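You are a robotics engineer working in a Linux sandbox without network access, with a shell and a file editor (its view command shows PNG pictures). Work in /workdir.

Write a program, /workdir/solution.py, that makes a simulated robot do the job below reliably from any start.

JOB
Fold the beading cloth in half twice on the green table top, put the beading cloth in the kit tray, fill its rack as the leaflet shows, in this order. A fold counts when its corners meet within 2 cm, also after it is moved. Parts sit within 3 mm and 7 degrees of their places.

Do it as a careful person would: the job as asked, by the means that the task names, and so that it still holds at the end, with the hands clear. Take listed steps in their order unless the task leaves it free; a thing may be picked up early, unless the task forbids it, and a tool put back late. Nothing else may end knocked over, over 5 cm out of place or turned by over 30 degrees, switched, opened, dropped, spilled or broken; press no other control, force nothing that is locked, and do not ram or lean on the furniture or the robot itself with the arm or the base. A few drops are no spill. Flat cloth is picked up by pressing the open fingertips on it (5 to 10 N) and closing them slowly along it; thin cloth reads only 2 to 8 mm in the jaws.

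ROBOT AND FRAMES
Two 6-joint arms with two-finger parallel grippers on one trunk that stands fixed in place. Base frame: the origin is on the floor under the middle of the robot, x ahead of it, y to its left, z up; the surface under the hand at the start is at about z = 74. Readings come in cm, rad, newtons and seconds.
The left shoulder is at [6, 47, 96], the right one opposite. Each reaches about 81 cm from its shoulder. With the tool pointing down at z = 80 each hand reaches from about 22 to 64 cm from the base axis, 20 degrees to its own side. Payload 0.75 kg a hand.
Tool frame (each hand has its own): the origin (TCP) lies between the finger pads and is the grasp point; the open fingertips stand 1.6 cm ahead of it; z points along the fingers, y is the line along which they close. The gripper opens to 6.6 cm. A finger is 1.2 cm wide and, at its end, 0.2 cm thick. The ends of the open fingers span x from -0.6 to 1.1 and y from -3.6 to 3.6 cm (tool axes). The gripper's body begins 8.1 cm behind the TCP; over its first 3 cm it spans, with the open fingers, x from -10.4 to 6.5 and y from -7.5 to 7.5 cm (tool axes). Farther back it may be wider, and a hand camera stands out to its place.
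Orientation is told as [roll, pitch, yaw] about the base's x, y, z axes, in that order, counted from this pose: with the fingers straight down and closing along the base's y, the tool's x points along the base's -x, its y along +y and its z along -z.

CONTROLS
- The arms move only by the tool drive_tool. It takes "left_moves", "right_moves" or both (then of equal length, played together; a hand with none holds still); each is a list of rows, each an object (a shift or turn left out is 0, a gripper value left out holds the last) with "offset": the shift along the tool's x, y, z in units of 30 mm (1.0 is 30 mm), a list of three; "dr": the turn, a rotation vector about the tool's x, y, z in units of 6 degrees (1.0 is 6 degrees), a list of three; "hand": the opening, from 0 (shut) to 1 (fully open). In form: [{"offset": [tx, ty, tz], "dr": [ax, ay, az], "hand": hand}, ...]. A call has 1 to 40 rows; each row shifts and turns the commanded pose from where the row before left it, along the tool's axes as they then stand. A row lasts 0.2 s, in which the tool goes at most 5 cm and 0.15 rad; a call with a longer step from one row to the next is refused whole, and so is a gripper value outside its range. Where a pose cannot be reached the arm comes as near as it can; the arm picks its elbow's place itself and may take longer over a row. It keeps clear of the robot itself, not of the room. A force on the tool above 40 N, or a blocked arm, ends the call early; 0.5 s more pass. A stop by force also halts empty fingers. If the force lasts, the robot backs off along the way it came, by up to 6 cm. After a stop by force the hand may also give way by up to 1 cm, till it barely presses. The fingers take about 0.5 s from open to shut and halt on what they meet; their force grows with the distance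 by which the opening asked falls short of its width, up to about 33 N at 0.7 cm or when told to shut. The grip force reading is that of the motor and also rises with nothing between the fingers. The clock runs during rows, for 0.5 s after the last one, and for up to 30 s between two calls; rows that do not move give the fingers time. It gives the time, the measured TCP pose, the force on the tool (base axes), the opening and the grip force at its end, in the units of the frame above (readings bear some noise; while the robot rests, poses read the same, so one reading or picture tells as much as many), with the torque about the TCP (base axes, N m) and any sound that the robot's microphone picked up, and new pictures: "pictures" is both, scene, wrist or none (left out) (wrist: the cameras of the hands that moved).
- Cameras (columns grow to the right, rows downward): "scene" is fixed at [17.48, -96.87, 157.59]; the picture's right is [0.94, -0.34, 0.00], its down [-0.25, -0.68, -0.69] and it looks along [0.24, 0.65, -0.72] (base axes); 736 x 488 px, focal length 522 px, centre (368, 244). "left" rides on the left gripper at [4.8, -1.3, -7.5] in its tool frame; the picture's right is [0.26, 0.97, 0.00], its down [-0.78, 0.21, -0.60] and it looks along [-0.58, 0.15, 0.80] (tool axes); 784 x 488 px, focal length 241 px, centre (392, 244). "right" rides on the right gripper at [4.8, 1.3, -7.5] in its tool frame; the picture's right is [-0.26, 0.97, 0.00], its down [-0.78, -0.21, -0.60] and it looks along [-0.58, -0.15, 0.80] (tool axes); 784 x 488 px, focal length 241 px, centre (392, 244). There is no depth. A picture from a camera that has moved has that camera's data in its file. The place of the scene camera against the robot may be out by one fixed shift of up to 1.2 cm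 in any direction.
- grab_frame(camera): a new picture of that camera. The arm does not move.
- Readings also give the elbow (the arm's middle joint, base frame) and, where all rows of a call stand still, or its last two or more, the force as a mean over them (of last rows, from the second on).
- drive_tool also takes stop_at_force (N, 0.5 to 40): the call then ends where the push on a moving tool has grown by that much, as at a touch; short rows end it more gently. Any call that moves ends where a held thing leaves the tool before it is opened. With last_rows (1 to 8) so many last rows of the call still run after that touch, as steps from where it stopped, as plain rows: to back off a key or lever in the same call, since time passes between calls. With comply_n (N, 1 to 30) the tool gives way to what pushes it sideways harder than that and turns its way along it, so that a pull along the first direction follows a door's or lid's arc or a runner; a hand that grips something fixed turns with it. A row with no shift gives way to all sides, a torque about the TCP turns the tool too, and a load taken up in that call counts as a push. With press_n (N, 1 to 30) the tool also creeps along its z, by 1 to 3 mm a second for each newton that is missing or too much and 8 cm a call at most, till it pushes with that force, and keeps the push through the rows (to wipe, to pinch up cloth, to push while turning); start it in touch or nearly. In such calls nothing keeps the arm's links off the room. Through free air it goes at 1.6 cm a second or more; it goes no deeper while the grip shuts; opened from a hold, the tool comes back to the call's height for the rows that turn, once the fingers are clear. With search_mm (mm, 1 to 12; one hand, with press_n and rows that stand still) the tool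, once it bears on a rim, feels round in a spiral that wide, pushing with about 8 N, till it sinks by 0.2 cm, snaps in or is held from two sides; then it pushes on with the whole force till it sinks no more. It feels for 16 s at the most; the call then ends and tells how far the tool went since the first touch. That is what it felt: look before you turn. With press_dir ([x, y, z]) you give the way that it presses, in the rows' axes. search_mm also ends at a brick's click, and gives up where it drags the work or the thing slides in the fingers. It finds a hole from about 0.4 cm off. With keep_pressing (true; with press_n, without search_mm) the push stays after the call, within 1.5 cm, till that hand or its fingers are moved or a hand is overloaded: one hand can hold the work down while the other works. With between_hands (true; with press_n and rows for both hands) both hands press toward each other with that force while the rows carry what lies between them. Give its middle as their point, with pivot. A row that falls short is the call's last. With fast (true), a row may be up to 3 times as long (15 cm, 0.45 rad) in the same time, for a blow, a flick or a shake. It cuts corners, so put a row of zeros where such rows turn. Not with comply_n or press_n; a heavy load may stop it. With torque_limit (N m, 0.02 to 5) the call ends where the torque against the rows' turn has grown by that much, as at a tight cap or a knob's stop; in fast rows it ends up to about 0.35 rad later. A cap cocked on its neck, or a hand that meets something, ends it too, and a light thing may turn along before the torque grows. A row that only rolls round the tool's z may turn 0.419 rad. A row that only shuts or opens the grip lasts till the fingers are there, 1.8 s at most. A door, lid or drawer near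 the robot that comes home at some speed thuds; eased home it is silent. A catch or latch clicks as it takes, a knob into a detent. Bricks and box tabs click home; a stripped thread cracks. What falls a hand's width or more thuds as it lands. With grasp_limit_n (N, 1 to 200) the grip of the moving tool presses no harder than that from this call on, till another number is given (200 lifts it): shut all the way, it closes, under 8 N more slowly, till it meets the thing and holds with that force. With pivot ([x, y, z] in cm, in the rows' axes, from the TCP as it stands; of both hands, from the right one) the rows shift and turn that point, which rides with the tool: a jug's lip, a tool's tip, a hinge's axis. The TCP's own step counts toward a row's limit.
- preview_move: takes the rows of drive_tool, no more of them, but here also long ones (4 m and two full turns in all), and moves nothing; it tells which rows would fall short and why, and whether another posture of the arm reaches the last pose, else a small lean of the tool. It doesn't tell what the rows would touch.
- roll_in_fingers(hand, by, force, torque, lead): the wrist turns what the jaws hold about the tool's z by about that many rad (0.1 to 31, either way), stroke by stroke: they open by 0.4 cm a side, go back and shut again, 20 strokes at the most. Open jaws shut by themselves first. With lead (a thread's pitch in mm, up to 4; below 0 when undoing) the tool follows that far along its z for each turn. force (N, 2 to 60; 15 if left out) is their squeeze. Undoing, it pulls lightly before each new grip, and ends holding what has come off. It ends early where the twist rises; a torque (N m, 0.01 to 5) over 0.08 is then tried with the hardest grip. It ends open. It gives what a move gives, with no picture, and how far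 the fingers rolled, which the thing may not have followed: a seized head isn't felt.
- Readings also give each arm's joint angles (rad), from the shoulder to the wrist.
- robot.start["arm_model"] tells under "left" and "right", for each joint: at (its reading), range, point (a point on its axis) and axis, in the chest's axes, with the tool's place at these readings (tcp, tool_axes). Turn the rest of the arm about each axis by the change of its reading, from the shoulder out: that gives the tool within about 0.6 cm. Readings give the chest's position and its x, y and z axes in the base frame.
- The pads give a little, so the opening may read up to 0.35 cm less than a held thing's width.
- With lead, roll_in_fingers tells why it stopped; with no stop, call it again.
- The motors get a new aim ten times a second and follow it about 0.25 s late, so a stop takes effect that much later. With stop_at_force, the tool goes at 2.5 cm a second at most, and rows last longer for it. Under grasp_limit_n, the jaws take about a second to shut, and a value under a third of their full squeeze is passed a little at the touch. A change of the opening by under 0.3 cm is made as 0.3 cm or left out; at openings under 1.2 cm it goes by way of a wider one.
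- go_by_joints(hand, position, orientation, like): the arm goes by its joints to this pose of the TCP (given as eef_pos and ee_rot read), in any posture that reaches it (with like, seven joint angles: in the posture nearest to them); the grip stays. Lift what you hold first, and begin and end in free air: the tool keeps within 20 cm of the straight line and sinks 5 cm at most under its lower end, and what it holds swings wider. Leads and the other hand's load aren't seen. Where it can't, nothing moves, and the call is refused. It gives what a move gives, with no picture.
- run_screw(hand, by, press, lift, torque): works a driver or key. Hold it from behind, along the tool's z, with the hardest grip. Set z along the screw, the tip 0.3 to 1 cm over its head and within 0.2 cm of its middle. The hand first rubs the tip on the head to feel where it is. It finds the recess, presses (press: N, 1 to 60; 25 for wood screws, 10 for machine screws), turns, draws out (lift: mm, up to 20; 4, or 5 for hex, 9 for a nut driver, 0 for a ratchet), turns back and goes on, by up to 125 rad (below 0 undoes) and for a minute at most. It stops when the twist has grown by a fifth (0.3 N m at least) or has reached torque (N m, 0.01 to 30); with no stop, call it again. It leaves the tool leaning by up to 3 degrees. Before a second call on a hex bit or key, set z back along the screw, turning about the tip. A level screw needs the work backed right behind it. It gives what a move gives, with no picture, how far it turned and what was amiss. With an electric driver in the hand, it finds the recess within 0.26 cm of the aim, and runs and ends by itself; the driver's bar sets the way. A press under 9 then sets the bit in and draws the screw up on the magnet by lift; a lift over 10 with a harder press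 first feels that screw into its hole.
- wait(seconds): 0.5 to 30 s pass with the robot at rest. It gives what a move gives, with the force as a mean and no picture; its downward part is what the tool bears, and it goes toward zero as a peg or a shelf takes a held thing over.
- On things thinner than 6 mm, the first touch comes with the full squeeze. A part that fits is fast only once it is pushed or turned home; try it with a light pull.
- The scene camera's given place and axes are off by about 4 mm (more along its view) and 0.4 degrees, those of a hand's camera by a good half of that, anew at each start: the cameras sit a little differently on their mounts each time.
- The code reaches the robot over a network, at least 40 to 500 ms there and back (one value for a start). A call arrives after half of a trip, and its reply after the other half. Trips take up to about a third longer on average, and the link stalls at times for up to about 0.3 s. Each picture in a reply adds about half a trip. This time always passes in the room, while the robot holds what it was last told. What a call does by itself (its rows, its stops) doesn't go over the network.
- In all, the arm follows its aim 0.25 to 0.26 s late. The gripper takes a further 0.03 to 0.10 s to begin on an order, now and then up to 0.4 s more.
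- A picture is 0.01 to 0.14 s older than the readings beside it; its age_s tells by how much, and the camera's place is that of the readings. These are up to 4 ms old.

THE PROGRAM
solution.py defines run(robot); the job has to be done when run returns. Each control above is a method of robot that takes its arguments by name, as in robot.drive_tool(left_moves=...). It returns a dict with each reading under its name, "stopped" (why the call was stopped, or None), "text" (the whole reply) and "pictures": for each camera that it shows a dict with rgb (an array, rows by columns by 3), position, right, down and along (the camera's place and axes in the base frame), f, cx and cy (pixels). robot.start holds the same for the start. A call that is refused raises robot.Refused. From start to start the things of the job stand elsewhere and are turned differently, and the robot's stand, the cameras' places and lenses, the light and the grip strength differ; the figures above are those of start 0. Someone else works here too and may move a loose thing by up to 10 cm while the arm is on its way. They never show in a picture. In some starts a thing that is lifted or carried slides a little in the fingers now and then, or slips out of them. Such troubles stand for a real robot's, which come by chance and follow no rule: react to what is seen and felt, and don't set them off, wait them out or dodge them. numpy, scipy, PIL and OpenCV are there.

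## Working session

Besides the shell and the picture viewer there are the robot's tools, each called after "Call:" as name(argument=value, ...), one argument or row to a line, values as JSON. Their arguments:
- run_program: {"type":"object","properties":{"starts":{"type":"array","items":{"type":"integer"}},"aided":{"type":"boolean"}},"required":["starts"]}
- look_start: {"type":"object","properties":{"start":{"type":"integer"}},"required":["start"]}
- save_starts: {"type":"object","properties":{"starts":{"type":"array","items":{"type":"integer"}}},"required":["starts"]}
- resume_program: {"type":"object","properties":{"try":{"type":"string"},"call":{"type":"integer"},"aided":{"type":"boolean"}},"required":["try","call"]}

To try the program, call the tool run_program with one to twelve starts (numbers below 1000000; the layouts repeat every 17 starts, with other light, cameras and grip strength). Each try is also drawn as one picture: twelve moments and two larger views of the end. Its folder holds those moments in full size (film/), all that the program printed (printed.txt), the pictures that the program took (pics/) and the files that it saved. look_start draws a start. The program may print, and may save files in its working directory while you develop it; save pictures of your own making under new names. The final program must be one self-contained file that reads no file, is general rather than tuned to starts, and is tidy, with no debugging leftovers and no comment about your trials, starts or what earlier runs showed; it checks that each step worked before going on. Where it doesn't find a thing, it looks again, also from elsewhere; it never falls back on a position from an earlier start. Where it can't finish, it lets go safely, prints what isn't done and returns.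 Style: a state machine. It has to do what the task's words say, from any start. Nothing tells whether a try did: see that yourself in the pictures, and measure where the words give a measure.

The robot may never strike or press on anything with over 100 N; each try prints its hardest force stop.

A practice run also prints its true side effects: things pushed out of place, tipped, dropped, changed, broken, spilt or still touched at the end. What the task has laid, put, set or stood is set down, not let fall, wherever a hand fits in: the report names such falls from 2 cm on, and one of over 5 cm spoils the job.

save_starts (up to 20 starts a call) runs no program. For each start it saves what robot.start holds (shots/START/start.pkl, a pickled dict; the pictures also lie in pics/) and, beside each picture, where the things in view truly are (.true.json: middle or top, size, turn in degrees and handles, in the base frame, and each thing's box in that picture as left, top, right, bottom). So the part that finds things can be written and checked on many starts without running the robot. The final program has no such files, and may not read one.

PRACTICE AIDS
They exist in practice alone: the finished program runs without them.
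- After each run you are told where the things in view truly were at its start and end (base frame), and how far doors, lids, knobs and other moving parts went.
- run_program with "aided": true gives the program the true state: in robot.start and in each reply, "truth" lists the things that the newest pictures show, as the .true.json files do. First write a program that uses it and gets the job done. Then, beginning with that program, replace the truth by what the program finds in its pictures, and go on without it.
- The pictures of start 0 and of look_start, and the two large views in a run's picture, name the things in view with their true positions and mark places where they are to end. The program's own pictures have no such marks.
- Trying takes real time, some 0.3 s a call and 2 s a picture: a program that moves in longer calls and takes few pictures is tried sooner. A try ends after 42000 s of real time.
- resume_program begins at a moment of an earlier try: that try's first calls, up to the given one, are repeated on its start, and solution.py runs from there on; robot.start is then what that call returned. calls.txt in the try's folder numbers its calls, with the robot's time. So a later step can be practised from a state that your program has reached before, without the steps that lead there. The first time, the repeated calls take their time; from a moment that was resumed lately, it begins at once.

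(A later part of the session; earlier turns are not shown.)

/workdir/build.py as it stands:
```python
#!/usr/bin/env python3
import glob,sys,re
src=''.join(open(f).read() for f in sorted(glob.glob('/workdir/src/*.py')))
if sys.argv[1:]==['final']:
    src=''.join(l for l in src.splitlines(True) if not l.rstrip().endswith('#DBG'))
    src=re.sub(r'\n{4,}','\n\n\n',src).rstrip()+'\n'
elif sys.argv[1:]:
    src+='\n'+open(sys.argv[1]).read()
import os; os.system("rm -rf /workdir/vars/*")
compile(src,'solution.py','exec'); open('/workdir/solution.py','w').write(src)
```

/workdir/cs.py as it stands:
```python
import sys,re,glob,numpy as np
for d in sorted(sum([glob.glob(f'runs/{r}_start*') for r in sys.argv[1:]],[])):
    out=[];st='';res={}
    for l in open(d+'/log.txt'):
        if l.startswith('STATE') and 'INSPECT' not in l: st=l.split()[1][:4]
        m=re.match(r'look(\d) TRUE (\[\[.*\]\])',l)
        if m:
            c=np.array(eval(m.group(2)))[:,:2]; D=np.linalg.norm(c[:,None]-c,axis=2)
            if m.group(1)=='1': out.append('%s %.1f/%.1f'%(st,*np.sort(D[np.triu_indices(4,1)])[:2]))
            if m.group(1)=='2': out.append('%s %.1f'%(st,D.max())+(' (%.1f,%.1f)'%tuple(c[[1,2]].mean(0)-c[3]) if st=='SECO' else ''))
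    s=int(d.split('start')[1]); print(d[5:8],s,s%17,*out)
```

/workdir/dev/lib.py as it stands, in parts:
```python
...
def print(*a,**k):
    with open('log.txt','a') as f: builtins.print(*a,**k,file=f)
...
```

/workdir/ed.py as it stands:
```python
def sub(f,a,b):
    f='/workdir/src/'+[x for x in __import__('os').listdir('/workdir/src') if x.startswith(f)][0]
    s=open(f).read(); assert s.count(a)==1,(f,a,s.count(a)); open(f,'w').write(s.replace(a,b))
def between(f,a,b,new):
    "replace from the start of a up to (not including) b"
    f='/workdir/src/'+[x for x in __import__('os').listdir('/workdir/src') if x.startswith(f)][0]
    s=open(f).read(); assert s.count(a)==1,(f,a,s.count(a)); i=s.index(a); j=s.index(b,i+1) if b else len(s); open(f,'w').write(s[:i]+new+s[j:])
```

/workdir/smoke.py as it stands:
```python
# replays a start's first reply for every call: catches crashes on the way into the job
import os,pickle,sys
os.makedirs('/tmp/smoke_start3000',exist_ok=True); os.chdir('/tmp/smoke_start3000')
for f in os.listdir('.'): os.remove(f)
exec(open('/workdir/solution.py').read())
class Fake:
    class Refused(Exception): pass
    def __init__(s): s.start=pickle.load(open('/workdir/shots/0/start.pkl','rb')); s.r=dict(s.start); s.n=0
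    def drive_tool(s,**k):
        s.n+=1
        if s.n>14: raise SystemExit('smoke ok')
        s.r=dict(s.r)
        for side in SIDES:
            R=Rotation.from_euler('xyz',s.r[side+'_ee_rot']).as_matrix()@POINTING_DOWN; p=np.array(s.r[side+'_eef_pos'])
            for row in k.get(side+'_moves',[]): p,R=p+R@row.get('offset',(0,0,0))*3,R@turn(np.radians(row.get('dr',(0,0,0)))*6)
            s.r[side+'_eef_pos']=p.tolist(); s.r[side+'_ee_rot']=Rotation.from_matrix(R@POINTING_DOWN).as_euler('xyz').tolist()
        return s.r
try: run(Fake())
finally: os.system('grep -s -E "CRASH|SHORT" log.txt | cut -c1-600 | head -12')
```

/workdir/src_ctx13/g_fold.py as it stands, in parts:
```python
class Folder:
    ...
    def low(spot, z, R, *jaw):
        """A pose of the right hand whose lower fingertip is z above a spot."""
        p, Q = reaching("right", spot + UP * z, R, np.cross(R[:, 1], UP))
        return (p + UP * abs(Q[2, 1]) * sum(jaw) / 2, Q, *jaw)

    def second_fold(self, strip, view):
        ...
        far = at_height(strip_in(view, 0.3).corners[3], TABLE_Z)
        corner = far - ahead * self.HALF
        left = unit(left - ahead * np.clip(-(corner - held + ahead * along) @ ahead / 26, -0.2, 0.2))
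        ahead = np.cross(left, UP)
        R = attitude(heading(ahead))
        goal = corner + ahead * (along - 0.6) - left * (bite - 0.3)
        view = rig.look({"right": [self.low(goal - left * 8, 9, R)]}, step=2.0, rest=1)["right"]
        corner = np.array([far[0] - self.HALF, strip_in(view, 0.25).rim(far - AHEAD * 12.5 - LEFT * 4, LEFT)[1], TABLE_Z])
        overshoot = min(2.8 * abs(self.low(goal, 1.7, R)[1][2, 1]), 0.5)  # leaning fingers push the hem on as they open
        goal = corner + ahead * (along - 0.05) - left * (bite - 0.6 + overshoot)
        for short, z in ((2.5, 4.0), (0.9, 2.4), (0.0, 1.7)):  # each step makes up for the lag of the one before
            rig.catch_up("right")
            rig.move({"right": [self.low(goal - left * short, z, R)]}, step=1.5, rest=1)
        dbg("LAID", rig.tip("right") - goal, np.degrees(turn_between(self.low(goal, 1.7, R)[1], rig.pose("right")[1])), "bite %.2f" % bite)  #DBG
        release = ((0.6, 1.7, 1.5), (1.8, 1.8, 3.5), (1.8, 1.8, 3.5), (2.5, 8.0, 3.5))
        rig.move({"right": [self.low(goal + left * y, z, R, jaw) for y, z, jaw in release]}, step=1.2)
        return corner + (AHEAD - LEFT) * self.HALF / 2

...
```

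View /workdir/v/a.png

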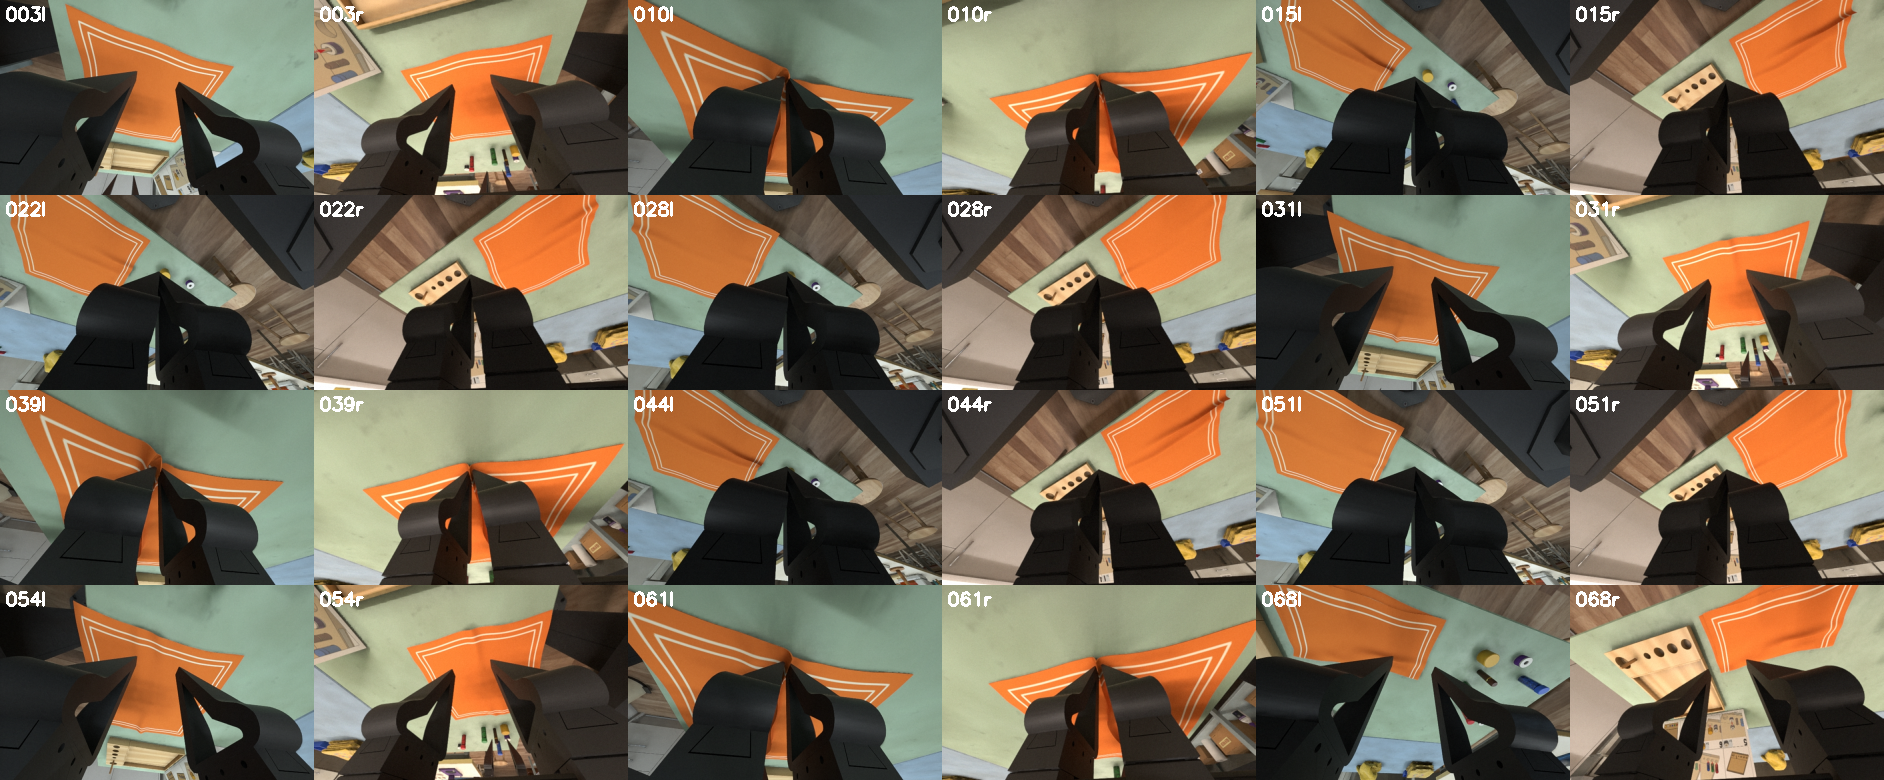

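```bash
cd /workdir; PYTHONPATH=. python3 - <<'E'
from ed import *
sub('g','''        overshoot = min(2.8 * abs(self.low(goal, 1.7, R)[1][2, 1]), 0.5)  # leaning fingers push the hem on as they open
        goal = corner + ahead * (along - 0.05) - left * (bite - 0.6 + overshoot)
''','''        lean = abs(self.low(goal, 1.7, R)[1][2, 1])  # a leaning hand leaves the hem farther left and nearer the robot
        goal = corner + ahead * (along - 0.05 + 1.1 * lean) - left * (bite - 0.6 + min(2.8 * lean, 0.5))
''')
E
./build.py; python3 lint.py; OMP_NUM_THREADS=1 python3 smoke.py 2>&1 | tail -2 | cut -c1-100; python3 -c "
for s in (9105,9122,9139,9156,9173,9106,9123,9140,9108,9125,9101,9118): print(s,s%17,end='; ')"
```

```text
unused ['info', 'pairs', 'why']
long []
Stopping: the step 'find tray' keeps failing.
Not done: fold the cloth twice with its corners together, put the cloth in the tray, put the red tub
9105 10; 9122 10; 9139 10; 9156 10; 9173 10; 9106 11; 9123 11; 9140 11; 9108 13; 9125 13; 9101 6; 9118 6; 
```

Call:
run_program(
  starts=[9105,9122,9139,9156,9173,9106,9123,9140,9108,9125,9101,9118],
  aided=true,
)

```text
start 9105: the program ran to its end; ended at 509 s after 241 calls; force stops 0; side effects: none; picture: runs/053_start9105/film.png
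truly, at the start (base frame, cm): beading cloth middle [51.6, 9.9, 74.1], its own corners [[33.6, 25.4, 74.1], [36.2, -6.9, 74.1], [68.5, -4.9, 74.1], [65.9, 27.3, 74.1]], 100% lying open; green table top top [59.5, 8.0, 74.0], turned -90.0 degrees; kit tray top [55.0, -25.5, 74.5], turned -90.0 degrees; sample tube middle [44.2, 35.5, 77.2], turned 123.0 degrees; sample tube middle [41.8, 28.5, 77.2], turned 164.0 degrees; sample tube middle [56.7, 31.7, 77.2], turned -134.0 degrees; needle case middle [33.1, 35.3, 77.2], turned -56.0 degrees; thread bobbin middle [35.2, 27.9, 75.1], turned 140.0 degrees; thread bobbin middle [59.7, 55.6, 75.1], turned 47.0 degrees; beeswax cake middle [36.7, 45.4, 75.7], turned -88.0 degrees; kit tray middle [51.0, -25.5, 77.5], turned -90.0 degrees
truly, at the end (base frame, cm): beading cloth middle [53.3, -25.6, 75.0], its own corners [[45.2, -17.8, 74.8], [45.4, -18.3, 74.9], [45.1, -19.2, 75.2], [45.6, -18.2, 74.6]], 27% lying open; green table top top [59.5, 8.0, 74.0], turned -90.0 degrees; kit tray top [55.0, -25.5, 74.5], turned -90.0 degrees; sample tube middle [38.5, -15.5, 77.8], turned 108.0 degrees; sample tube middle [38.5, -19.5, 77.8], turned 164.0 degrees; sample tube middle [38.4, -23.4, 77.8], turned -148.0 degrees; needle case middle [38.5, -27.0, 77.8], turned -56.0 degrees; thread bobbin middle [38.4, -30.8, 77.5], turned 140.0 degrees; thread bobbin middle [38.5, -30.8, 79.7], turned 3.0 degrees; beeswax cake middle [38.4, -35.0, 76.3], turned -118.0 degrees; kit tray middle [51.0, -25.5, 77.5], turned -90.0 degrees
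The job is done.

start 9122: the program ran to its end; ended at 643 s after 275 calls; force stops 0; side effects: none; picture: runs/053_start9122/film.png
truly, at the start (base frame, cm): beading cloth middle [51.6, 9.9, 74.1], its own corners [[33.6, 25.4, 74.1], [36.2, -6.9, 74.1], [68.5, -4.9, 74.1], [65.9, 27.3, 74.1]], 100% lying open; green table top top [59.5, 8.0, 74.0], turned -90.0 degrees; kit tray top [55.0, -25.5, 74.5], turned -90.0 degrees; sample tube middle [44.2, 35.5, 77.2], turned 123.0 degrees; sample tube middle [41.8, 28.5, 77.2], turned 164.0 degrees; sample tube middle [56.7, 31.7, 77.2], turned -134.0 degrees; needle case middle [33.1, 35.3, 77.2], turned -56.0 degrees; thread bobbin middle [35.2, 27.9, 75.1], turned 140.0 degrees; thread bobbin middle [59.7, 55.6, 75.1], turned 47.0 degrees; beeswax cake middle [36.7, 45.4, 75.7], turned -88.0 degrees; kit tray middle [51.0, -25.5, 77.5], turned -90.0 degrees
truly, at the end (base frame, cm): beading cloth middle [52.7, -25.5, 75.0], its own corners [[44.8, -17.5, 74.8], [45.2, -17.6, 74.9], [44.7, -18.6, 75.2], [45.2, -18.1, 74.6]], 27% lying open; green table top top [59.5, 8.0, 74.0], turned -90.0 degrees; kit tray top [55.1, -25.4, 74.5], turned -90.0 degrees; sample tube middle [38.6, -15.4, 77.8], turned 110.0 degrees; sample tube middle [38.7, -19.4, 77.8], turned 164.0 degrees; sample tube middle [38.7, -23.3, 77.8], turned -147.0 degrees; needle case middle [38.6, -27.0, 77.8], turned -55.0 degrees; thread bobbin middle [38.8, -30.7, 77.5], turned 141.0 degrees; thread bobbin middle [38.7, -30.7, 79.7], turned 3.0 degrees; beeswax cake middle [38.8, -34.9, 76.3], turned -118.0 degrees; kit tray middle [51.1, -25.4, 77.5], turned -90.0 degrees
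The job is done.

start 9139: the program ran to its end; ended at 553 s after 242 calls; force stops 0; side effects: none; picture: runs/053_start9139/film.png
truly, at the start (base frame, cm): beading cloth middle [51.6, 9.9, 74.1], its own corners [[33.6, 25.4, 74.1], [36.2, -6.9, 74.1], [68.5, -4.9, 74.1], [65.9, 27.3, 74.1]], 100% lying open; green table top top [59.5, 8.0, 74.0], turned -90.0 degrees; kit tray top [55.0, -25.5, 74.5], turned -90.0 degrees; sample tube middle [44.2, 35.5, 77.2], turned 123.0 degrees; sample tube middle [41.8, 28.5, 77.2], turned 164.0 degrees; sample tube middle [56.7, 31.7, 77.2], turned -134.0 degrees; needle case middle [33.1, 35.3, 77.2], turned -56.0 degrees; thread bobbin middle [35.2, 27.9, 75.1], turned 140.0 degrees; thread bobbin middle [59.7, 55.6, 75.1], turned 47.0 degrees; beeswax cake middle [36.7, 45.4, 75.7], turned -88.0 degrees; kit tray middle [51.0, -25.5, 77.5], turned -90.0 degrees
truly, at the end (base frame, cm): beading cloth middle [53.1, -25.8, 75.0], its own corners [[44.9, -18.1, 74.7], [45.1, -18.5, 74.9], [44.9, -19.3, 75.2], [45.5, -18.3, 74.6]], 27% lying open; green table top top [59.5, 8.0, 74.0], turned -90.0 degrees; kit tray top [55.0, -25.5, 74.5], turned -90.0 degrees; sample tube middle [38.5, -15.5, 77.8], turned 109.0 degrees; sample tube middle [38.4, -19.4, 77.8], turned 163.0 degrees; sample tube middle [38.5, -23.4, 77.8], turned -148.0 degrees; needle case middle [38.6, -27.0, 77.8], turned -55.0 degrees; thread bobbin middle [38.6, -30.8, 77.5], turned 140.0 degrees; thread bobbin middle [38.5, -30.7, 79.7], turned 3.0 degrees; beeswax cake middle [38.4, -35.1, 76.3], turned -118.0 degrees; kit tray middle [51.0, -25.5, 77.5], turned -90.0 degrees
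The job is done.

start 9156: the program ran to its end; ended at 527 s after 255 calls; force stops 0; side effects: none; picture: runs/053_start9156/film.png
truly, at the start (base frame, cm): beading cloth middle [51.6, 9.9, 74.1], its own corners [[33.6, 25.4, 74.1], [36.2, -6.9, 74.1], [68.5, -4.9, 74.1], [65.9, 27.3, 74.1]], 100% lying open; green table top top [59.5, 8.0, 74.0], turned -90.0 degrees; kit tray top [55.0, -25.5, 74.5], turned -90.0 degrees; sample tube middle [44.2, 35.5, 77.2], turned 123.0 degrees; sample tube middle [41.8, 28.5, 77.2], turned 164.0 degrees; sample tube middle [56.7, 31.7, 77.2], turned -134.0 degrees; needle case middle [33.1, 35.3, 77.2], turned -56.0 degrees; thread bobbin middle [35.2, 27.9, 75.1], turned 140.0 degrees; thread bobbin middle [59.7, 55.6, 75.1], turned 47.0 degrees; beeswax cake middle [36.7, 45.4, 75.7], turned -88.0 degrees; kit tray middle [51.0, -25.5, 77.5], turned -90.0 degrees
truly, at the end (base frame, cm): beading cloth middle [53.4, -26.1, 75.0], its own corners [[45.4, -18.0, 74.8], [45.6, -18.4, 74.9], [45.6, -19.0, 75.1], [45.8, -18.5, 74.6]], 27% lying open; green table top top [59.5, 8.0, 74.0], turned -90.0 degrees; kit tray top [55.1, -25.6, 74.5], turned -90.0 degrees; sample tube middle [38.5, -15.6, 77.8], turned 111.0 degrees; sample tube middle [38.6, -19.6, 77.8], turned 163.0 degrees; sample tube middle [38.5, -23.5, 77.8], turned -149.0 degrees; needle case middle [38.6, -27.2, 77.8], turned -55.0 degrees; thread bobbin middle [38.6, -30.9, 77.5], turned 146.0 degrees; thread bobbin middle [38.6, -30.9, 79.7], turned 12.0 degrees; beeswax cake middle [38.6, -35.2, 76.3], turned -119.0 degrees; kit tray middle [51.1, -25.6, 77.5], turned -90.0 degrees
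The job is done.

start 9173: the program ran to its end; ended at 535 s after 261 calls; force stops 0; side effects: none; picture: runs/053_start9173/film.png
truly, at the start (base frame, cm): beading cloth middle [51.6, 9.9, 74.1], its own corners [[33.6, 25.4, 74.1], [36.2, -6.9, 74.1], [68.5, -4.9, 74.1], [65.9, 27.3, 74.1]], 100% lying open; green table top top [59.5, 8.0, 74.0], turned -90.0 degrees; kit tray top [55.0, -25.5, 74.5], turned -90.0 degrees; sample tube middle [44.2, 35.5, 77.2], turned 123.0 degrees; sample tube middle [41.8, 28.5, 77.2], turned 164.0 degrees; sample tube middle [56.7, 31.7, 77.2], turned -134.0 degrees; needle case middle [33.1, 35.3, 77.2], turned -56.0 degrees; thread bobbin middle [35.2, 27.9, 75.1], turned 140.0 degrees; thread bobbin middle [59.7, 55.6, 75.1], turned 47.0 degrees; beeswax cake middle [36.7, 45.4, 75.7], turned -88.0 degrees; kit tray middle [51.0, -25.5, 77.5], turned -90.0 degrees
truly, at the end (base frame, cm): beading cloth middle [53.7, -26.3, 75.0], its own corners [[46.0, -18.3, 74.8], [45.9, -18.5, 74.9], [45.9, -18.8, 75.1], [46.4, -18.9, 74.6]], 26% lying open; green table top top [59.5, 8.0, 74.0], turned -90.0 degrees; kit tray top [55.0, -25.6, 74.5], turned -90.0 degrees; sample tube middle [38.6, -15.7, 77.8], turned 109.0 degrees; sample tube middle [38.6, -19.6, 77.8], turned 163.0 degrees; sample tube middle [38.5, -23.6, 77.8], turned -148.0 degrees; needle case middle [38.6, -27.2, 77.8], turned -57.0 degrees; thread bobbin middle [38.6, -30.9, 77.5], turned 142.0 degrees; thread bobbin middle [38.5, -30.8, 79.7], turned 4.0 degrees; beeswax cake middle [38.6, -35.1, 76.3], turned -118.0 degrees; kit tray middle [51.0, -25.7, 77.5], turned -90.0 degrees
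The job is done.

start 9106: the program ran to its end; ended at 484 s after 240 calls; force stops 0; side effects: none; picture: runs/053_start9106/film.png
truly, at the start (base frame, cm): beading cloth middle [49.6, 0.0, 74.1], its own corners [[32.2, 16.0, 74.1], [33.8, -16.3, 74.1], [66.1, -15.3, 74.1], [64.5, 16.9, 74.1]], 100% lying open; green table top top [59.5, -2.0, 74.0], turned -90.0 degrees; kit tray top [55.0, -35.5, 74.5], turned -90.0 degrees; sample tube middle [58.2, 32.4, 77.2], turned -90.0 degrees; sample tube middle [47.4, 26.0, 77.2], turned 60.0 degrees; sample tube middle [41.1, 42.5, 77.2], turned -151.0 degrees; needle case middle [42.4, 28.0, 77.2], turned -74.0 degrees; thread bobbin middle [36.5, 36.3, 75.1], turned 29.0 degrees; thread bobbin middle [63.4, 44.1, 75.1], turned 97.0 degrees; beeswax cake middle [38.1, 26.0, 75.7], turned -96.0 degrees; kit tray middle [51.0, -35.5, 77.5], turned -90.0 degrees
truly, at the end (base frame, cm): beading cloth middle [53.5, -35.6, 75.0], its own corners [[44.9, -28.0, 74.7], [45.6, -28.2, 74.9], [45.6, -28.9, 75.2], [45.6, -28.4, 74.6]], 27% lying open; green table top top [59.5, -2.0, 74.0], turned -90.0 degrees; kit tray top [55.0, -35.5, 74.5], turned -90.0 degrees; sample tube middle [38.5, -25.6, 77.8], turned -104.0 degrees; sample tube middle [38.4, -29.4, 77.8], turned 60.0 degrees; sample tube middle [38.4, -33.2, 77.8], turned 180.0 degrees; needle case middle [38.5, -36.9, 77.8], turned -72.0 degrees; thread bobbin middle [38.4, -40.6, 77.5], turned 13.0 degrees; thread bobbin middle [38.4, -40.7, 79.7], turned 69.0 degrees; beeswax cake middle [38.5, -45.0, 76.3], turned -96.0 degrees; kit tray middle [51.0, -35.5, 77.5], turned -90.0 degrees
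The job is done.

start 9123: the program ran to its end; ended at 603 s after 261 calls; force stops 0; side effects: none; picture: runs/053_start9123/film.png
truly, at the start (base frame, cm): beading cloth middle [49.6, 0.0, 74.1], its own corners [[32.2, 16.0, 74.1], [33.8, -16.3, 74.1], [66.1, -15.3, 74.1], [64.5, 16.9, 74.1]], 100% lying open; green table top top [59.5, -2.0, 74.0], turned -90.0 degrees; kit tray top [55.0, -35.5, 74.5], turned -90.0 degrees; sample tube middle [58.2, 32.4, 77.2], turned -90.0 degrees; sample tube middle [47.4, 26.0, 77.2], turned 60.0 degrees; sample tube middle [41.1, 42.5, 77.2], turned -151.0 degrees; needle case middle [42.4, 28.0, 77.2], turned -74.0 degrees; thread bobbin middle [36.5, 36.3, 75.1], turned 29.0 degrees; thread bobbin middle [63.4, 44.1, 75.1], turned 97.0 degrees; beeswax cake middle [38.1, 26.0, 75.7], turned -96.0 degrees; kit tray middle [51.0, -35.5, 77.5], turned -90.0 degrees
truly, at the end (base frame, cm): beading cloth middle [53.2, -35.3, 75.0], its own corners [[44.7, -27.8, 74.7], [45.2, -28.0, 74.9], [45.0, -28.8, 75.2], [45.2, -28.1, 74.6]], 27% lying open; green table top top [59.5, -2.0, 74.0], turned -90.0 degrees; kit tray top [55.0, -35.5, 74.5], turned -90.0 degrees; sample tube middle [38.5, -25.5, 77.8], turned -104.0 degrees; sample tube middle [38.4, -29.4, 77.8], turned 59.0 degrees; sample tube middle [38.5, -33.2, 77.8], turned -178.0 degrees; needle case middle [38.5, -37.0, 77.8], turned 108.0 degrees; thread bobbin middle [38.5, -40.6, 77.5], turned 13.0 degrees; thread bobbin middle [38.5, -40.6, 79.7], turned 24.0 degrees; beeswax cake middle [38.5, -44.9, 76.3], turned -97.0 degrees; kit tray middle [51.0, -35.5, 77.5], turned -90.0 degrees
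The job is done.

start 9140: the program ran to its end; ended at 507 s after 246 calls; force stops 0; side effects: none; picture: runs/053_start9140/film.png
truly, at the start (base frame, cm): beading cloth middle [49.6, 0.0, 74.1], its own corners [[32.2, 16.0, 74.1], [33.8, -16.3, 74.1], [66.1, -15.3, 74.1], [64.5, 16.9, 74.1]], 100% lying open; green table top top [59.5, -2.0, 74.0], turned -90.0 degrees; kit tray top [55.0, -35.5, 74.5], turned -90.0 degrees; sample tube middle [58.2, 32.4, 77.2], turned -90.0 degrees; sample tube middle [47.4, 26.0, 77.2], turned 60.0 degrees; sample tube middle [41.1, 42.5, 77.2], turned -151.0 degrees; needle case middle [42.4, 28.0, 77.2], turned -74.0 degrees; thread bobbin middle [36.5, 36.3, 75.1], turned 29.0 degrees; thread bobbin middle [63.4, 44.1, 75.1], turned 97.0 degrees; beeswax cake middle [38.1, 26.0, 75.7], turned -96.0 degrees; kit tray middle [51.0, -35.5, 77.5], turned -90.0 degrees
truly, at the end (base frame, cm): beading cloth middle [53.6, -35.6, 75.0], its own corners [[45.7, -27.5, 74.8], [45.8, -27.9, 74.9], [45.7, -28.3, 75.2], [46.1, -28.2, 74.6]], 26% lying open; green table top top [59.5, -2.0, 74.0], turned -90.0 degrees; kit tray top [55.0, -35.5, 74.5], turned -90.0 degrees; sample tube middle [38.5, -25.5, 77.8], turned -104.0 degrees; sample tube middle [38.5, -29.4, 77.8], turned 57.0 degrees; sample tube middle [38.5, -33.3, 77.8], turned -175.0 degrees; needle case middle [38.5, -37.0, 77.8], turned -59.0 degrees; thread bobbin middle [38.4, -40.8, 77.5], turned 15.0 degrees; thread bobbin middle [38.5, -40.8, 79.7], turned 98.0 degrees; beeswax cake middle [38.5, -45.1, 76.3], turned -97.0 degrees; kit tray middle [51.0, -35.5, 77.5], turned -90.0 degrees
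The job is done.

start 9108: the program ran to its end; ended at 601 s after 252 calls; force stops 0; side effects: none; picture: runs/053_start9108/film.png
truly, at the start (base frame, cm): beading cloth middle [46.6, 9.9, 74.1], its own corners [[28.6, 25.4, 74.1], [31.2, -6.9, 74.1], [63.5, -4.9, 74.1], [60.9, 27.3, 74.1]], 100% lying open; green table top top [54.5, 8.0, 74.0], turned -90.0 degrees; kit tray top [50.0, -25.5, 74.5], turned -90.0 degrees; sample tube middle [63.4, 32.3, 77.2], turned -65.0 degrees; sample tube middle [36.7, 34.4, 77.2], turned 143.0 degrees; sample tube middle [28.7, 40.2, 77.2], turned -104.0 degrees; needle case middle [35.3, 43.7, 77.2], turned -66.0 degrees; thread bobbin middle [43.2, 38.9, 75.1], turned -78.0 degrees; thread bobbin middle [30.2, 34.4, 75.1], turned 158.0 degrees; beeswax cake middle [59.2, 39.1, 75.7], turned -39.0 degrees; kit tray middle [46.0, -25.5, 77.5], turned -90.0 degrees
truly, at the end (base frame, cm): beading cloth middle [48.4, -25.5, 75.0], its own corners [[39.6, -18.2, 74.8], [40.2, -18.5, 74.9], [40.3, -19.2, 75.1], [40.1, -18.7, 74.6]], 27% lying open; green table top top [54.5, 8.0, 74.0], turned -90.0 degrees; kit tray top [50.0, -25.5, 74.5], turned -90.0 degrees; sample tube middle [33.6, -15.5, 77.8], turned -85.0 degrees; sample tube middle [33.6, -19.5, 77.8], turned 128.0 degrees; sample tube middle [33.6, -23.2, 77.8], turned -119.0 degrees; needle case middle [33.5, -27.0, 77.8], turned -102.0 degrees; thread bobbin middle [33.6, -30.6, 77.5], turned -94.0 degrees; thread bobbin middle [33.6, -30.7, 79.7], turned 160.0 degrees; beeswax cake middle [33.6, -35.0, 76.3], turned -54.0 degrees; kit tray middle [46.0, -25.5, 77.5], turned -90.0 degrees; leaflet middle [74.5, -28.5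, 87.3], turned -89.0 degrees
The job is done.

start 9125: the program ran to its end; ended at 516 s after 238 calls; force stops 0; side effects: none; picture: runs/053_start9125/film.png
truly, at the start (base frame, cm): beading cloth middle [46.6, 9.9, 74.1], its own corners [[28.6, 25.4, 74.1], [31.2, -6.9, 74.1], [63.5, -4.9, 74.1], [60.9, 27.3, 74.1]], 100% lying open; green table top top [54.5, 8.0, 74.0], turned -90.0 degrees; kit tray top [50.0, -25.5, 74.5], turned -90.0 degrees; sample tube middle [63.4, 32.3, 77.2], turned -65.0 degrees; sample tube middle [36.7, 34.4, 77.2], turned 143.0 degrees; sample tube middle [28.7, 40.2, 77.2], turned -104.0 degrees; needle case middle [35.3, 43.7, 77.2], turned -66.0 degrees; thread bobbin middle [43.2, 38.9, 75.1], turned -78.0 degrees; thread bobbin middle [30.2, 34.4, 75.1], turned 158.0 degrees; beeswax cake middle [59.2, 39.1, 75.7], turned -39.0 degrees; kit tray middle [46.0, -25.5, 77.5], turned -90.0 degrees
truly, at the end (base frame, cm): beading cloth middle [48.4, -25.5, 75.0], its own corners [[40.1, -17.7, 74.8], [40.4, -18.1, 74.9], [40.4, -18.9, 75.1], [40.5, -18.1, 74.6]], 26% lying open; green table top top [54.5, 8.0, 74.0], turned -90.0 degrees; kit tray top [50.0, -25.5, 74.5], turned -90.0 degrees; sample tube middle [33.5, -15.5, 77.8], turned -80.0 degrees; sample tube middle [33.6, -19.5, 77.8], turned 127.0 degrees; sample tube middle [33.4, -23.4, 77.8], turned -118.0 degrees; needle case middle [33.6, -27.0, 77.8], turned -95.0 degrees; thread bobbin middle [33.5, -30.8, 77.5], turned -76.0 degrees; thread bobbin middle [33.5, -30.8, 79.7], turned 159.0 degrees; beeswax cake middle [33.6, -35.0, 76.3], turned -54.0 degrees; kit tray middle [46.0, -25.5, 77.5], turned -90.0 degrees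; leaflet middle [74.5, -28.5, 87.3], turned -89.0 degrees
The job is done.

start 9101: the program ran to its end; ended at 510 s after 232 calls; force stops 0; side effects: none; picture: runs/053_start9101/film.png
truly, at the start (base frame, cm): beading cloth middle [49.6, 0.8, 74.1], its own corners [[32.3, 16.8, 74.1], [33.8, -15.5, 74.1], [66.1, -14.5, 74.1], [64.5, 17.7, 74.1]], 100% lying open; green table top top [59.5, 3.0, 74.0], turned -90.0 degrees; kit tray top [55.0, -30.5, 74.5], turned -90.0 degrees; sample tube middle [60.6, 35.7, 77.2], turned -172.0 degrees; sample tube middle [32.8, 32.9, 77.2], turned -83.0 degrees; sample tube middle [41.4, 51.8, 77.2], turned -52.0 degrees; needle case middle [38.1, 35.2, 77.2], turned -90.0 degrees; thread bobbin middle [56.8, 44.3, 75.1], turned 25.0 degrees; thread bobbin middle [52.5, 27.3, 75.1], turned -8.0 degrees; beeswax cake middle [34.6, 40.2, 75.7], turned -114.0 degrees; kit tray middle [51.0, -30.5, 77.5], turned -90.0 degrees
truly, at the end (base frame, cm): beading cloth middle [53.7, -30.1, 75.0], its own corners [[45.1, -22.6, 74.7], [45.3, -23.0, 74.9], [45.2, -23.8, 75.2], [46.2, -22.8, 74.6]], 27% lying open; green table top top [59.5, 3.0, 74.0], turned -90.0 degrees; kit tray top [55.0, -30.7, 74.5], turned -90.0 degrees; sample tube middle [38.5, -20.8, 77.8], turned 173.0 degrees; sample tube middle [38.5, -24.8, 77.8], turned -83.0 degrees; sample tube middle [38.5, -28.6, 77.8], turned -81.0 degrees; needle case middle [38.6, -32.3, 77.8], turned -102.0 degrees; thread bobbin middle [38.6, -36.1, 77.5], turned -5.0 degrees; thread bobbin middle [38.6, -36.1, 79.7], turned -7.0 degrees; beeswax cake middle [38.7, -40.4, 76.3], turned -129.0 degrees; kit tray middle [51.0, -30.8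, 77.5], turned -90.0 degrees
The job is done.

start 9118: the program ran to its end; ended at 592 s after 260 calls; force stops 0; side effects: none; picture: runs/053_start9118/film.png
truly, at the start (base frame, cm): beading cloth middle [49.6, 0.8, 74.1], its own corners [[32.3, 16.8, 74.1], [33.8, -15.5, 74.1], [66.1, -14.5, 74.1], [64.5, 17.7, 74.1]], 100% lying open; green table top top [59.5, 3.0, 74.0], turned -90.0 degrees; sample tube middle [60.6, 35.7, 77.2], turned -172.0 degrees; sample tube middle [32.8, 32.9, 77.2], turned -83.0 degrees; sample tube middle [41.4, 51.8, 77.2], turned -52.0 degrees; needle case middle [38.1, 35.2, 77.2], turned -90.0 degrees; thread bobbin middle [56.8, 44.3, 75.1], turned 25.0 degrees; thread bobbin middle [52.5, 27.3, 75.1], turned -8.0 degrees; beeswax cake middle [34.6, 40.2, 75.7], turned -114.0 degrees; kit tray middle [51.0, -30.5, 77.5], turned -90.0 degrees
truly, at the end (base frame, cm): beading cloth middle [53.8, -30.7, 75.0], its own corners [[45.6, -23.0, 74.7], [47.1, -22.9, 75.0], [46.0, -23.6, 75.2], [45.9, -23.0, 74.6]], 27% lying open; green table top top [59.5, 3.0, 74.0], turned -90.0 degrees; kit tray top [55.0, -30.5, 74.5], turned -90.0 degrees; sample tube middle [38.5, -20.4, 77.8], turned 173.0 degrees; sample tube middle [38.4, -24.5, 77.8], turned -82.0 degrees; sample tube middle [38.5, -28.3, 77.8], turned -101.0 degrees; needle case middle [38.4, -32.0, 77.8], turned -102.0 degrees; thread bobbin middle [38.5, -35.6, 77.5], turned -5.0 degrees; thread bobbin middle [38.4, -35.7, 79.7], turned -17.0 degrees; beeswax cake middle [38.6, -40.1, 76.3], turned -128.0 degrees; kit tray middle [51.0, -30.5, 77.5], turned -90.0 degrees
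The job is done.
```

```bash
cd /workdir; python3 cs.py 053; grep -H -E "REACH|EVENT|SHORT|CRASH|FORCED|SEARCHED|STATE (FLATTEN|SMOOTH|RECOVER)|LYING" runs/053*/log.txt | cut -c1-200 | head -50; for d in runs/053*; do echo $d $(grep -c "STATE PICK" $d/log.txt) $(grep -c "STATE SEAT" $d/log.txt) $(grep -c "STATE FIRST" $d/log.txt) $(grep -c "STATE FIND_TRAY" $d/log.txt) $(grep -c "STATE STOW" $d/log.txt); done
```

```text
053 9101 6 FIRS 1.0/1.6 SECO 1.4 (-0.8,0.5) MAKE 1.4 STOW 1.4
053 9105 10 FIRS 0.9/1.0 SECO 1.0 (0.1,0.7) MAKE 1.0 STOW 1.4
053 9106 11 FIRS 0.8/0.9 SECO 1.1 (0.3,0.9) MAKE 1.1 STOW 1.1
053 9108 13 FIRS 0.8/0.9 SECO 1.1 (0.4,0.7) MAKE 1.1 STOW 1.2
053 9118 6 FIRS 0.4/1.0 SECO 1.7 (0.8,0.4) MAKE 1.8 STOW 1.5
053 9122 10 FIRS 1.0/1.1 SECO 1.5 (0.0,0.9) MAKE 1.4 STOW 1.2
053 9123 11 FIRS 0.8/1.0 SECO 0.9 (0.2,0.5) MAKE 0.9 STOW 1.1
053 9125 13 FIRS 0.9/0.9 SECO 1.0 (0.2,0.7) MAKE 1.1 STOW 1.2
053 9139 10 FIRS 1.0/1.1 SECO 1.0 (-0.2,0.6) MAKE 1.0 STOW 1.2
053 9140 11 FIRS 0.9/1.0 SECO 1.1 (-0.3,0.8) MAKE 1.2 STOW 0.8
053 9156 10 FIRS 1.0/1.0 SECO 1.1 (0.2,0.9) MAKE 1.1 STOW 1.0
053 9173 10 FIRS 0.9/1.0 SECO 1.2 (-0.2,1.0) MAKE 1.3 MAKE 1.2 STOW 0.7
runs/053_start9123/log.txt:REACH 6 left hand out of reach, approached as far as the arm can: row 4 (row 4: joint 2 at its end (1 is at the shoulder); short by 0.5 cm and 0.07 rad)
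runs/053_start9123/log.txt:     found needle case [37.15 -0.14] LYING 1.1;
runs/053_start9123/log.txt:     found black bobbin [63.39 43.05]  1.3; needle case [38.16 -1.54] LYING 1.1;
runs/053_start9123/log.txt:     found black bobbin [63.52 43.27]  1.3; needle case [38.12 -1.46] LYING 1.1;
runs/053_start9123/log.txt:     found needle case [36.07  0.  ]  1.6; wax [38.31 24.43] LYING 0.9;
runs/053_start9123/log.txt:REACH 7 left hand out of reach, approached as far as the arm can: row 4 (row 4: joint 2 at its end (1 is at the shoulder); short by 0.5 cm and 0.07 rad)
runs/053_start9123/log.txt:REACH 12 left hand out of reach, approached as far as the arm can: row 6 (row 6: joint 2 at its end (1 is at the shoulder); short by 0.0 cm and 0.0 rad)
runs/053_start9123/log.txt:REACH 7 left hand out of reach, approached as far as the arm can: row 4 (row 4: joint 2 at its end (1 is at the shoulder); short by 0.5 cm and 0.07 rad)
runs/053_start9123/log.txt:REACH 12 left hand out of reach, approached as far as the arm can: row 6 (row 6: joint 2 at its end (1 is at the shoulder); short by 0.0 cm and 0.0 rad)
runs/053_start9173/log.txt:     found blue tube [56.57 31.66]  1.6; green tube [41.5  28.33]  1.6; black bobbin [59.33 55.68]  1.6; red tube [43.94 35.37]  1.5; purple bobbin [34.91 27.59]  1.5; needl
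runs/053_start9101 14 7 1 1 1
runs/053_start9105 14 7 1 1 1
runs/053_start9106 14 7 1 1 1
runs/053_start9108 15 7 1 1 1
runs/053_start9118 15 7 3 1 1
runs/053_start9122 17 7 1 1 1
runs/053_start9123 16 7 1 1 1
runs/053_start9125 16 7 1 1 1
runs/053_start9139 14 7 1 1 1
runs/053_start9140 15 7 1 1 1
runs/053_start9156 14 7 1 1 1
runs/053_start9173 16 7 1 1 1
```

```bash
cd /workdir; for s in 9118 9101; do echo == $s; awk '/STATE FIRST_FOLD/{f=1} /STATE SECOND_FOLD/{exit} f' runs/053_start$s/log.txt | grep -v "view \|held\|found" | sed 's/ w[0-9]* / /; s/press_n press_dir/P/' | cut -c1-190; done
```

```text
== 9118
STATE FIRST_FOLD 
  [3] t9.4 n13 l [48.41 14.62 87.6 ] -0.23 F-0.3 T-0.02 o4.2 g0.1 r [ 48.92 -13.35  87.76] 0.40 F-1.2 T0.03 o4.2 g0.0 pictures 
own left [64.05 17.39 74.1 ] [31.88 16.25 74.1 ] [ True  True] [48.03 15.01 74.1 ]
own right [ 65.92 -14.23  74.1 ] [ 33.51 -14.71  74.1 ] [ True  True] [ 49.7  -13.45  74.1 ]
  [4] t12.1 n8 l [48.49 15.01 77.15] 0.56 F1.8 T0.09 o4.2 g0.0 r [ 49.74 -12.89  77.35] -0.26 F2.9 T-0.02 o4.2 g0.0 
     settle {'l': (array([-0.46,  0.01, -0.4 ]), array([0.26, 0.58, 0.17])), 'r': (array([-0.04, -0.56, -0.6 ]), array([-0.7 ,  0.22,  0.05]))}
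  [5] t13.8 n5 l [48.01 14.97 76.82] -0.05 F2.6 T0.09 o4.2 g0.1 r [ 49.77 -13.46  76.8 ] 0.02 F2.7 T-0.04 o4.2 g0.1 
     settle {'l': (array([ 0.02,  0.04, -0.07]), array([ 0.02, -0.05, -0.33])), 'r': (array([-0.07,  0.01, -0.05]), array([-0.11, -0.02, -0.04]))}
  [6] t15.4 n5 l [47.93 15.   75.73] -0.18 F8.5 T0.10 o4.2 g0.1 r [ 49.77 -13.45  75.85] -0.17 F9.3 T-0.29 o4.21 g1.1 P 
  [7] t17.4 n6 l [47.97 14.97 75.72] -0.06 F9.8 T0.21 o4.2 g0.2 r [ 49.78 -13.45  75.85] -0.17 F11.1 T-0.27 o4.21 g0.1 P comply_n 
  [8] t20.6 n13 l [48.18 14.74 75.75] 0.34 F9.2 T-0.01 o0.31 g4.6 r [ 49.85 -13.3   75.86] -0.11 F7.7 T0.10 o0.29 g5.5 P pictures 
EVEN left 27.9 0.5
EVEN right 28.9 -1.7
  [9] t25.1 n16 l [48.23 14.76 75.77] 0.33 F8.2 T0.32 o6.54 g0.0 r [ 50.14 -13.57  75.87] -0.28 F8.0 T-0.28 o6.57 g0.0 P 
  [10] t26.6 n4 l [47.37 15.39 81.27] -1.91 F-5.1 T-0.02 o6.58 g0.1 r [ 49.35 -14.1   81.29] 2.23 F-3.5 T0.08 o6.59 g0.0 
STATE INSPECT_CLOTH 
  [11] t30.4 n16 l [33.12 18.1  99.61] -1.04 F0.3 T0.08 o0.0 g25.3 r [ 33.07 -15.86  99.63] 1.20 F0.9 T-0.13 o0.0 g26.2 pictures 
CLOTH 0 [32.96 32.85] -0.2 1.7 981 [47.49  1.04 74.1 ] [48.95  1.08 74.1 ] [1 1 1 1]
look0 TRUE [[31.1, 16.5, 74.1], [32.8, -15.6, 74.1], [64.0, -14.8, 74.1], [62.8, 17.5, 74.1]] 74.6 1.0
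STATE FIRST_FOLD 
  [12] t34.5 n15 l [46.71 14.05 89.09] 1.01 F-0.2 T-0.06 o4.2 g0.1 r [ 48.26 -13.66  89.15] -1.30 F-0.8 T0.10 o4.14 g0.1 pictures 
own left [30.68 16.09 74.1 ] [62.22 17.1  74.1 ] [ True  True] [46.51 14.66 74.1 ]
own right [ 63.9  -14.52  74.1 ] [ 32.44 -14.91  74.1 ] [ True  True] [ 48.16 -13.53  74.1 ]
  [13] t37.2 n8 l [47.38 14.09 78.66] 1.81 F2.7 T0.11 o4.2 g0.1 r [ 48.69 -12.69  78.88] -1.95 F3.8 T-0.02 o4.14 g0.1 
     settle {'l': (array([-0.87,  0.57, -1.91]), array([1.49, 1.89, 0.18])), 'r': (array([-0.53, -0.84, -2.13]), array([-1.22,  1.88,  0.03]))}
  [14] t38.9 n5 l [46.52 14.59 76.83] -0.21 F2.2 T0.08 o4.2 g0.1 r [ 48.21 -13.5   76.61] -0.01 F2.9 T0.02 o4.14 g0.1 
     settle {'l': (array([-0.  ,  0.07, -0.08]), array([ 0.15, -0.2 ,  0.15])), 'r': (array([-0.05, -0.03,  0.14]), array([-0.06,  0.01,  0.2 ]))}
  [15] t40.6 n5 l [46.51 14.6  75.73] -0.11 F9.8 T0.09 o4.2 g0.1 r [ 48.3  -13.47  75.92] -0.20 F10.7 T-0.32 o4.19 g0.3 P 
  [16] t42.5 n6 l [46.55 14.56 75.73] 0.01 F11.0 T0.11 o4.2 g0.6 r [ 48.3  -13.48  75.91] -0.02 F9.4 T-0.06 o4.17 g0.7 P comply_n 
  [17] t45.7 n13 l [46.66 14.35 75.76] 0.29 F10.4 T-0.03 o0.29 g6.1 r [ 48.33 -13.36  75.92] 0.10 F10.0 T0.09 o0.29 g6.5 P pictures 
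EVEN left 27.9 0.3
EVEN right 29.4 -1.8
  [18] t50.1 n16 l [46.82 14.41 75.81] 0.63 F7.7 T0.19 o6.57 g0.1 r [ 48.73 -13.63  75.97] -0.19 F8.7 T-0.32 o6.57 g0.1 P 
  [19] t51.5 n4 l [45.94 15.02 81.42] -1.71 F-4.1 T-0.11 o6.59 g0.0 r [ 47.88 -14.22  81.45] 2.23 F-4.3 T0.08 o6.59 g0.0 
STATE INSPECT_CLOTH 
  [20] t55.4 n16 l [31.69 17.93 99.67] -1.48 F0.5 T0.12 o0.0 g25.4 r [ 31.74 -15.84  99.66] 0.90 F2.0 T-0.05 o0.0 g25.6 pictures 
CLOTH 0 [32.94 33.62] -0.2 1.5 981 [45.95  1.06 74.1 ] [47.49  1.04 74.1 ] [1 1 1 1]
look0 TRUE [[29.7, 16.5, 74.1], [31.2, -15.6, 74.1], [62.6, -14.8, 74.1], [61.3, 17.4, 74.1]] 74.7 1.0
STATE FIRST_FOLD 
  [21] t59.5 n15 l [45.1  13.94 89.  ] 1.08 F-0.5 T0.01 o4.17 g0.0 r [ 46.88 -13.81  89.14] -1.14 F-0.6 T0.04 o4.24 g0.0 pictures 
own left [29.18 16.09 74.1 ] [60.87 17.3  74.1 ] [ True  True] [45.09 14.86 74.1 ]
own right [ 62.41 -14.48  74.1 ] [ 31.01 -15.13  74.1 ] [ True  True] [ 46.68 -13.5   74.1 ]
  [22] t62.1 n8 l [45.94 14.15 78.65] 1.65 F2.8 T0.12 o4.17 g0.1 r [ 47.35 -12.69  78.81] -1.99 F3.4 T-0.06 o4.24 g0.0 
     settle {'l': (array([-0.85,  0.72, -1.9 ]), array([1.92, 1.76, 0.19])), 'r': (array([-0.66, -0.81, -2.06]), array([-1.11,  1.93, -0.25]))}
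  [23] t64.0 n5 l [44.99 15.04 76.62] -0.38 F2.7 T-0.03 o4.17 g0.1 r [ 46.66 -13.47  76.64] 0.14 F1.7 T-0.04 o4.24 g0.1 
     settle {'l': (array([ 0.1 , -0.18,  0.13]), array([-0.1 , -0.38,  0.27])), 'r': (array([ 0.02, -0.02,  0.11]), array([ 0.06, -0.14,  0.15]))}
  [24] t66.1 n5 l [45.04 14.96 75.78] -0.15 F9.8 T0.14 o4.17 g0.1 r [ 46.76 -13.43  75.75] -0.28 F10.7 T-0.29 o4.17 g0.2 P 
  [25] t68.0 n6 l [45.08 14.92 75.77] -0.03 F10.3 T0.21 o4.19 g0.1 r [ 46.76 -13.44  75.74] 0.11 F10.1 T-0.09 o4.14 g0.0 P comply_n 
  [26] t71.3 n13 l [45.18 14.76 75.8 ] 0.43 F7.9 T-0.10 o0.31 g3.4 r [ 46.75 -13.42  75.75] 0.11 F8.2 T0.10 o0.31 g4.6 P pictures 
EVEN left 28.1 0.5
EVEN right 28.1 -0.9
  [27] t77.1 n24 l [25.67 13.54 87.87] -0.23 F2.5 T0.12 o0.2 g33.0 r [ 25.88 -14.54  88.  ] 0.07 F2.8 T-0.10 o0.29 g3.5 
  [28] t81.3 n18 l [47.48 13.22 76.61] -0.81 F2.3 T-0.09 o0.2 g32.6 r [ 47.51 -14.57  76.35] 1.00 F2.7 T0.13 o0.29 g4.8 
  [29] t84.0 n10 l [50.08 13.4  81.28] -2.06 F-4.2 T-0.10 o4.19 g0.2 r [ 50.11 -14.69  81.11] 2.27 F-4.4 T0.07 o4.2 g0.1 
  [30] t85.9 n6 l [44.29 13.51 88.6 ] 0.30 F-1.7 T0.06 o4.19 g0.0 r [ 44.24 -14.76  88.61] -0.17 F-1.3 T0.04 o4.2 g0.0 
STATE INSPECT_CLOTH 
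  [31] t88.2 n8 l [38.95 10.26 93.34] 0.13 F-3.7 T0.11 o4.19 g0.1 r [ 38.93 -11.49  93.26] -0.12 F-3.3 T-0.07 o4.2 g0.0 pictures 
CLOTH 1 [16.95 31.95] 16.8 16.0 495 [41.34 -0.76 74.3 ] [41.77 -0.61 74.  ] [1 1 1 1]
look1 TRUE [[33.8, 15.8, 74.3], [34.4, -16.5, 74.3], [33.4, -16.8, 74.1], [34.1, 15.5, 74.1]] 76.8 0.53
== 9101
STATE FIRST_FOLD 
  [3] t9.3 n13 l [48.6  14.59 87.75] -0.18 F-0.2 T-0.07 o4.2 g0.2 r [ 48.85 -13.92  87.75] 0.43 F-1.0 T0.07 o4.2 g0.0 pictures 
own left [64.13 17.41 74.1 ] [31.79 16.42 74.1 ] [ True  True] [48.02 15.09 74.1 ]
own right [ 33.47 -15.45  74.1 ] [ 65.75 -14.37  74.1 ] [ True  True] [ 49.58 -13.86  74.1 ]
  [4] t12.0 n8 l [48.52 15.06 77.29] 0.47 F2.3 T0.11 o4.2 g0.1 r [ 49.53 -13.38  77.34] -0.46 F2.2 T0.14 o4.2 g0.0 
     settle {'l': (array([-0.5 ,  0.03, -0.54]), array([ 0.22,  0.48, -0.06])), 'r': (array([ 0.04, -0.48, -0.59]), array([-0.75,  0.42, -0.02]))}
  [5] t13.6 n5 l [47.88 15.2  76.65] -0.28 F1.9 T-0.04 o4.2 g0.0 r [ 49.52 -13.67  76.86] 0.07 F2.6 T-0.10 o4.2 g0.1 
     settle {'l': (array([ 0.14, -0.1 ,  0.1 ]), array([-0.3 , -0.3 , -0.15])), 'r': (array([ 0.05, -0.19, -0.11]), array([ 0.06, -0.07, -0.15]))}
  [6] t15.3 n5 l [47.95 15.1  75.77] -0.17 F9.1 T0.10 o4.2 g0.0 r [ 49.58 -13.7   75.65] -0.16 F7.7 T-0.13 o4.21 g0.4 P 
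  [7] t17.2 n6 l [48.   15.05 75.77] -0.05 F10.1 T0.20 o4.2 g0.2 r [ 49.6  -13.69  75.63] -0.17 F10.9 T-0.22 o4.21 g0.4 P comply_n 
  [8] t20.5 n13 l [48.14 14.95 75.8 ] 0.23 F8.7 T0.13 o0.18 g33.2 r [ 49.65 -13.6   75.64] -0.17 F8.5 T0.08 o0.27 g16.6 P pictures 
EVEN left 28.7 0.9
EVEN right 28.3 -0.3
  [9] t26.4 n25 l [25.82 13.37 87.84] -0.10 F3.3 T0.08 o0.17 g33.2 r [ 25.89 -15.05  87.78] -0.08 F2.4 T-0.08 o0.27 g16.4 
  [10] t30.7 n18 l [47.58 13.34 76.53] -0.59 F2.2 T-0.14 o0.17 g33.4 r [ 47.59 -15.11  76.36] 0.67 F3.8 T0.09 o0.27 g16.8 
  [11] t33.4 n10 l [50.18 13.39 81.28] -2.20 F-4.7 T-0.09 o4.26 g0.2 r [ 50.27 -15.29  81.26] 2.30 F-4.1 T0.11 o4.21 g0.0 
  [12] t35.3 n6 l [44.29 13.21 88.59] 0.49 F-1.7 T0.02 o4.26 g0.1 r [ 44.32 -15.04  88.71] -0.36 F-1.8 T-0.05 o4.21 g0.1 
STATE INSPECT_CLOTH 
  [13] t37.6 n8 l [38.96  9.89 93.3 ] 0.24 F-4.9 T0.14 o4.26 g0.0 r [ 39.11 -11.75  93.33] -0.01 F-4.7 T-0.04 o4.21 g0.1 pictures 
CLOTH 1 [16.63 33.18] 17.9 16.3 503 [40.9  -0.78 74.3 ] [41.84 -0.92 74.  ] [1 1 1 1]
look1 TRUE [[33.4, 16.1, 74.1], [33.7, -16.2, 74.3], [33.9, -17.2, 74.1], [34.6, 15.1, 74.1]] 75.5 0.53
```

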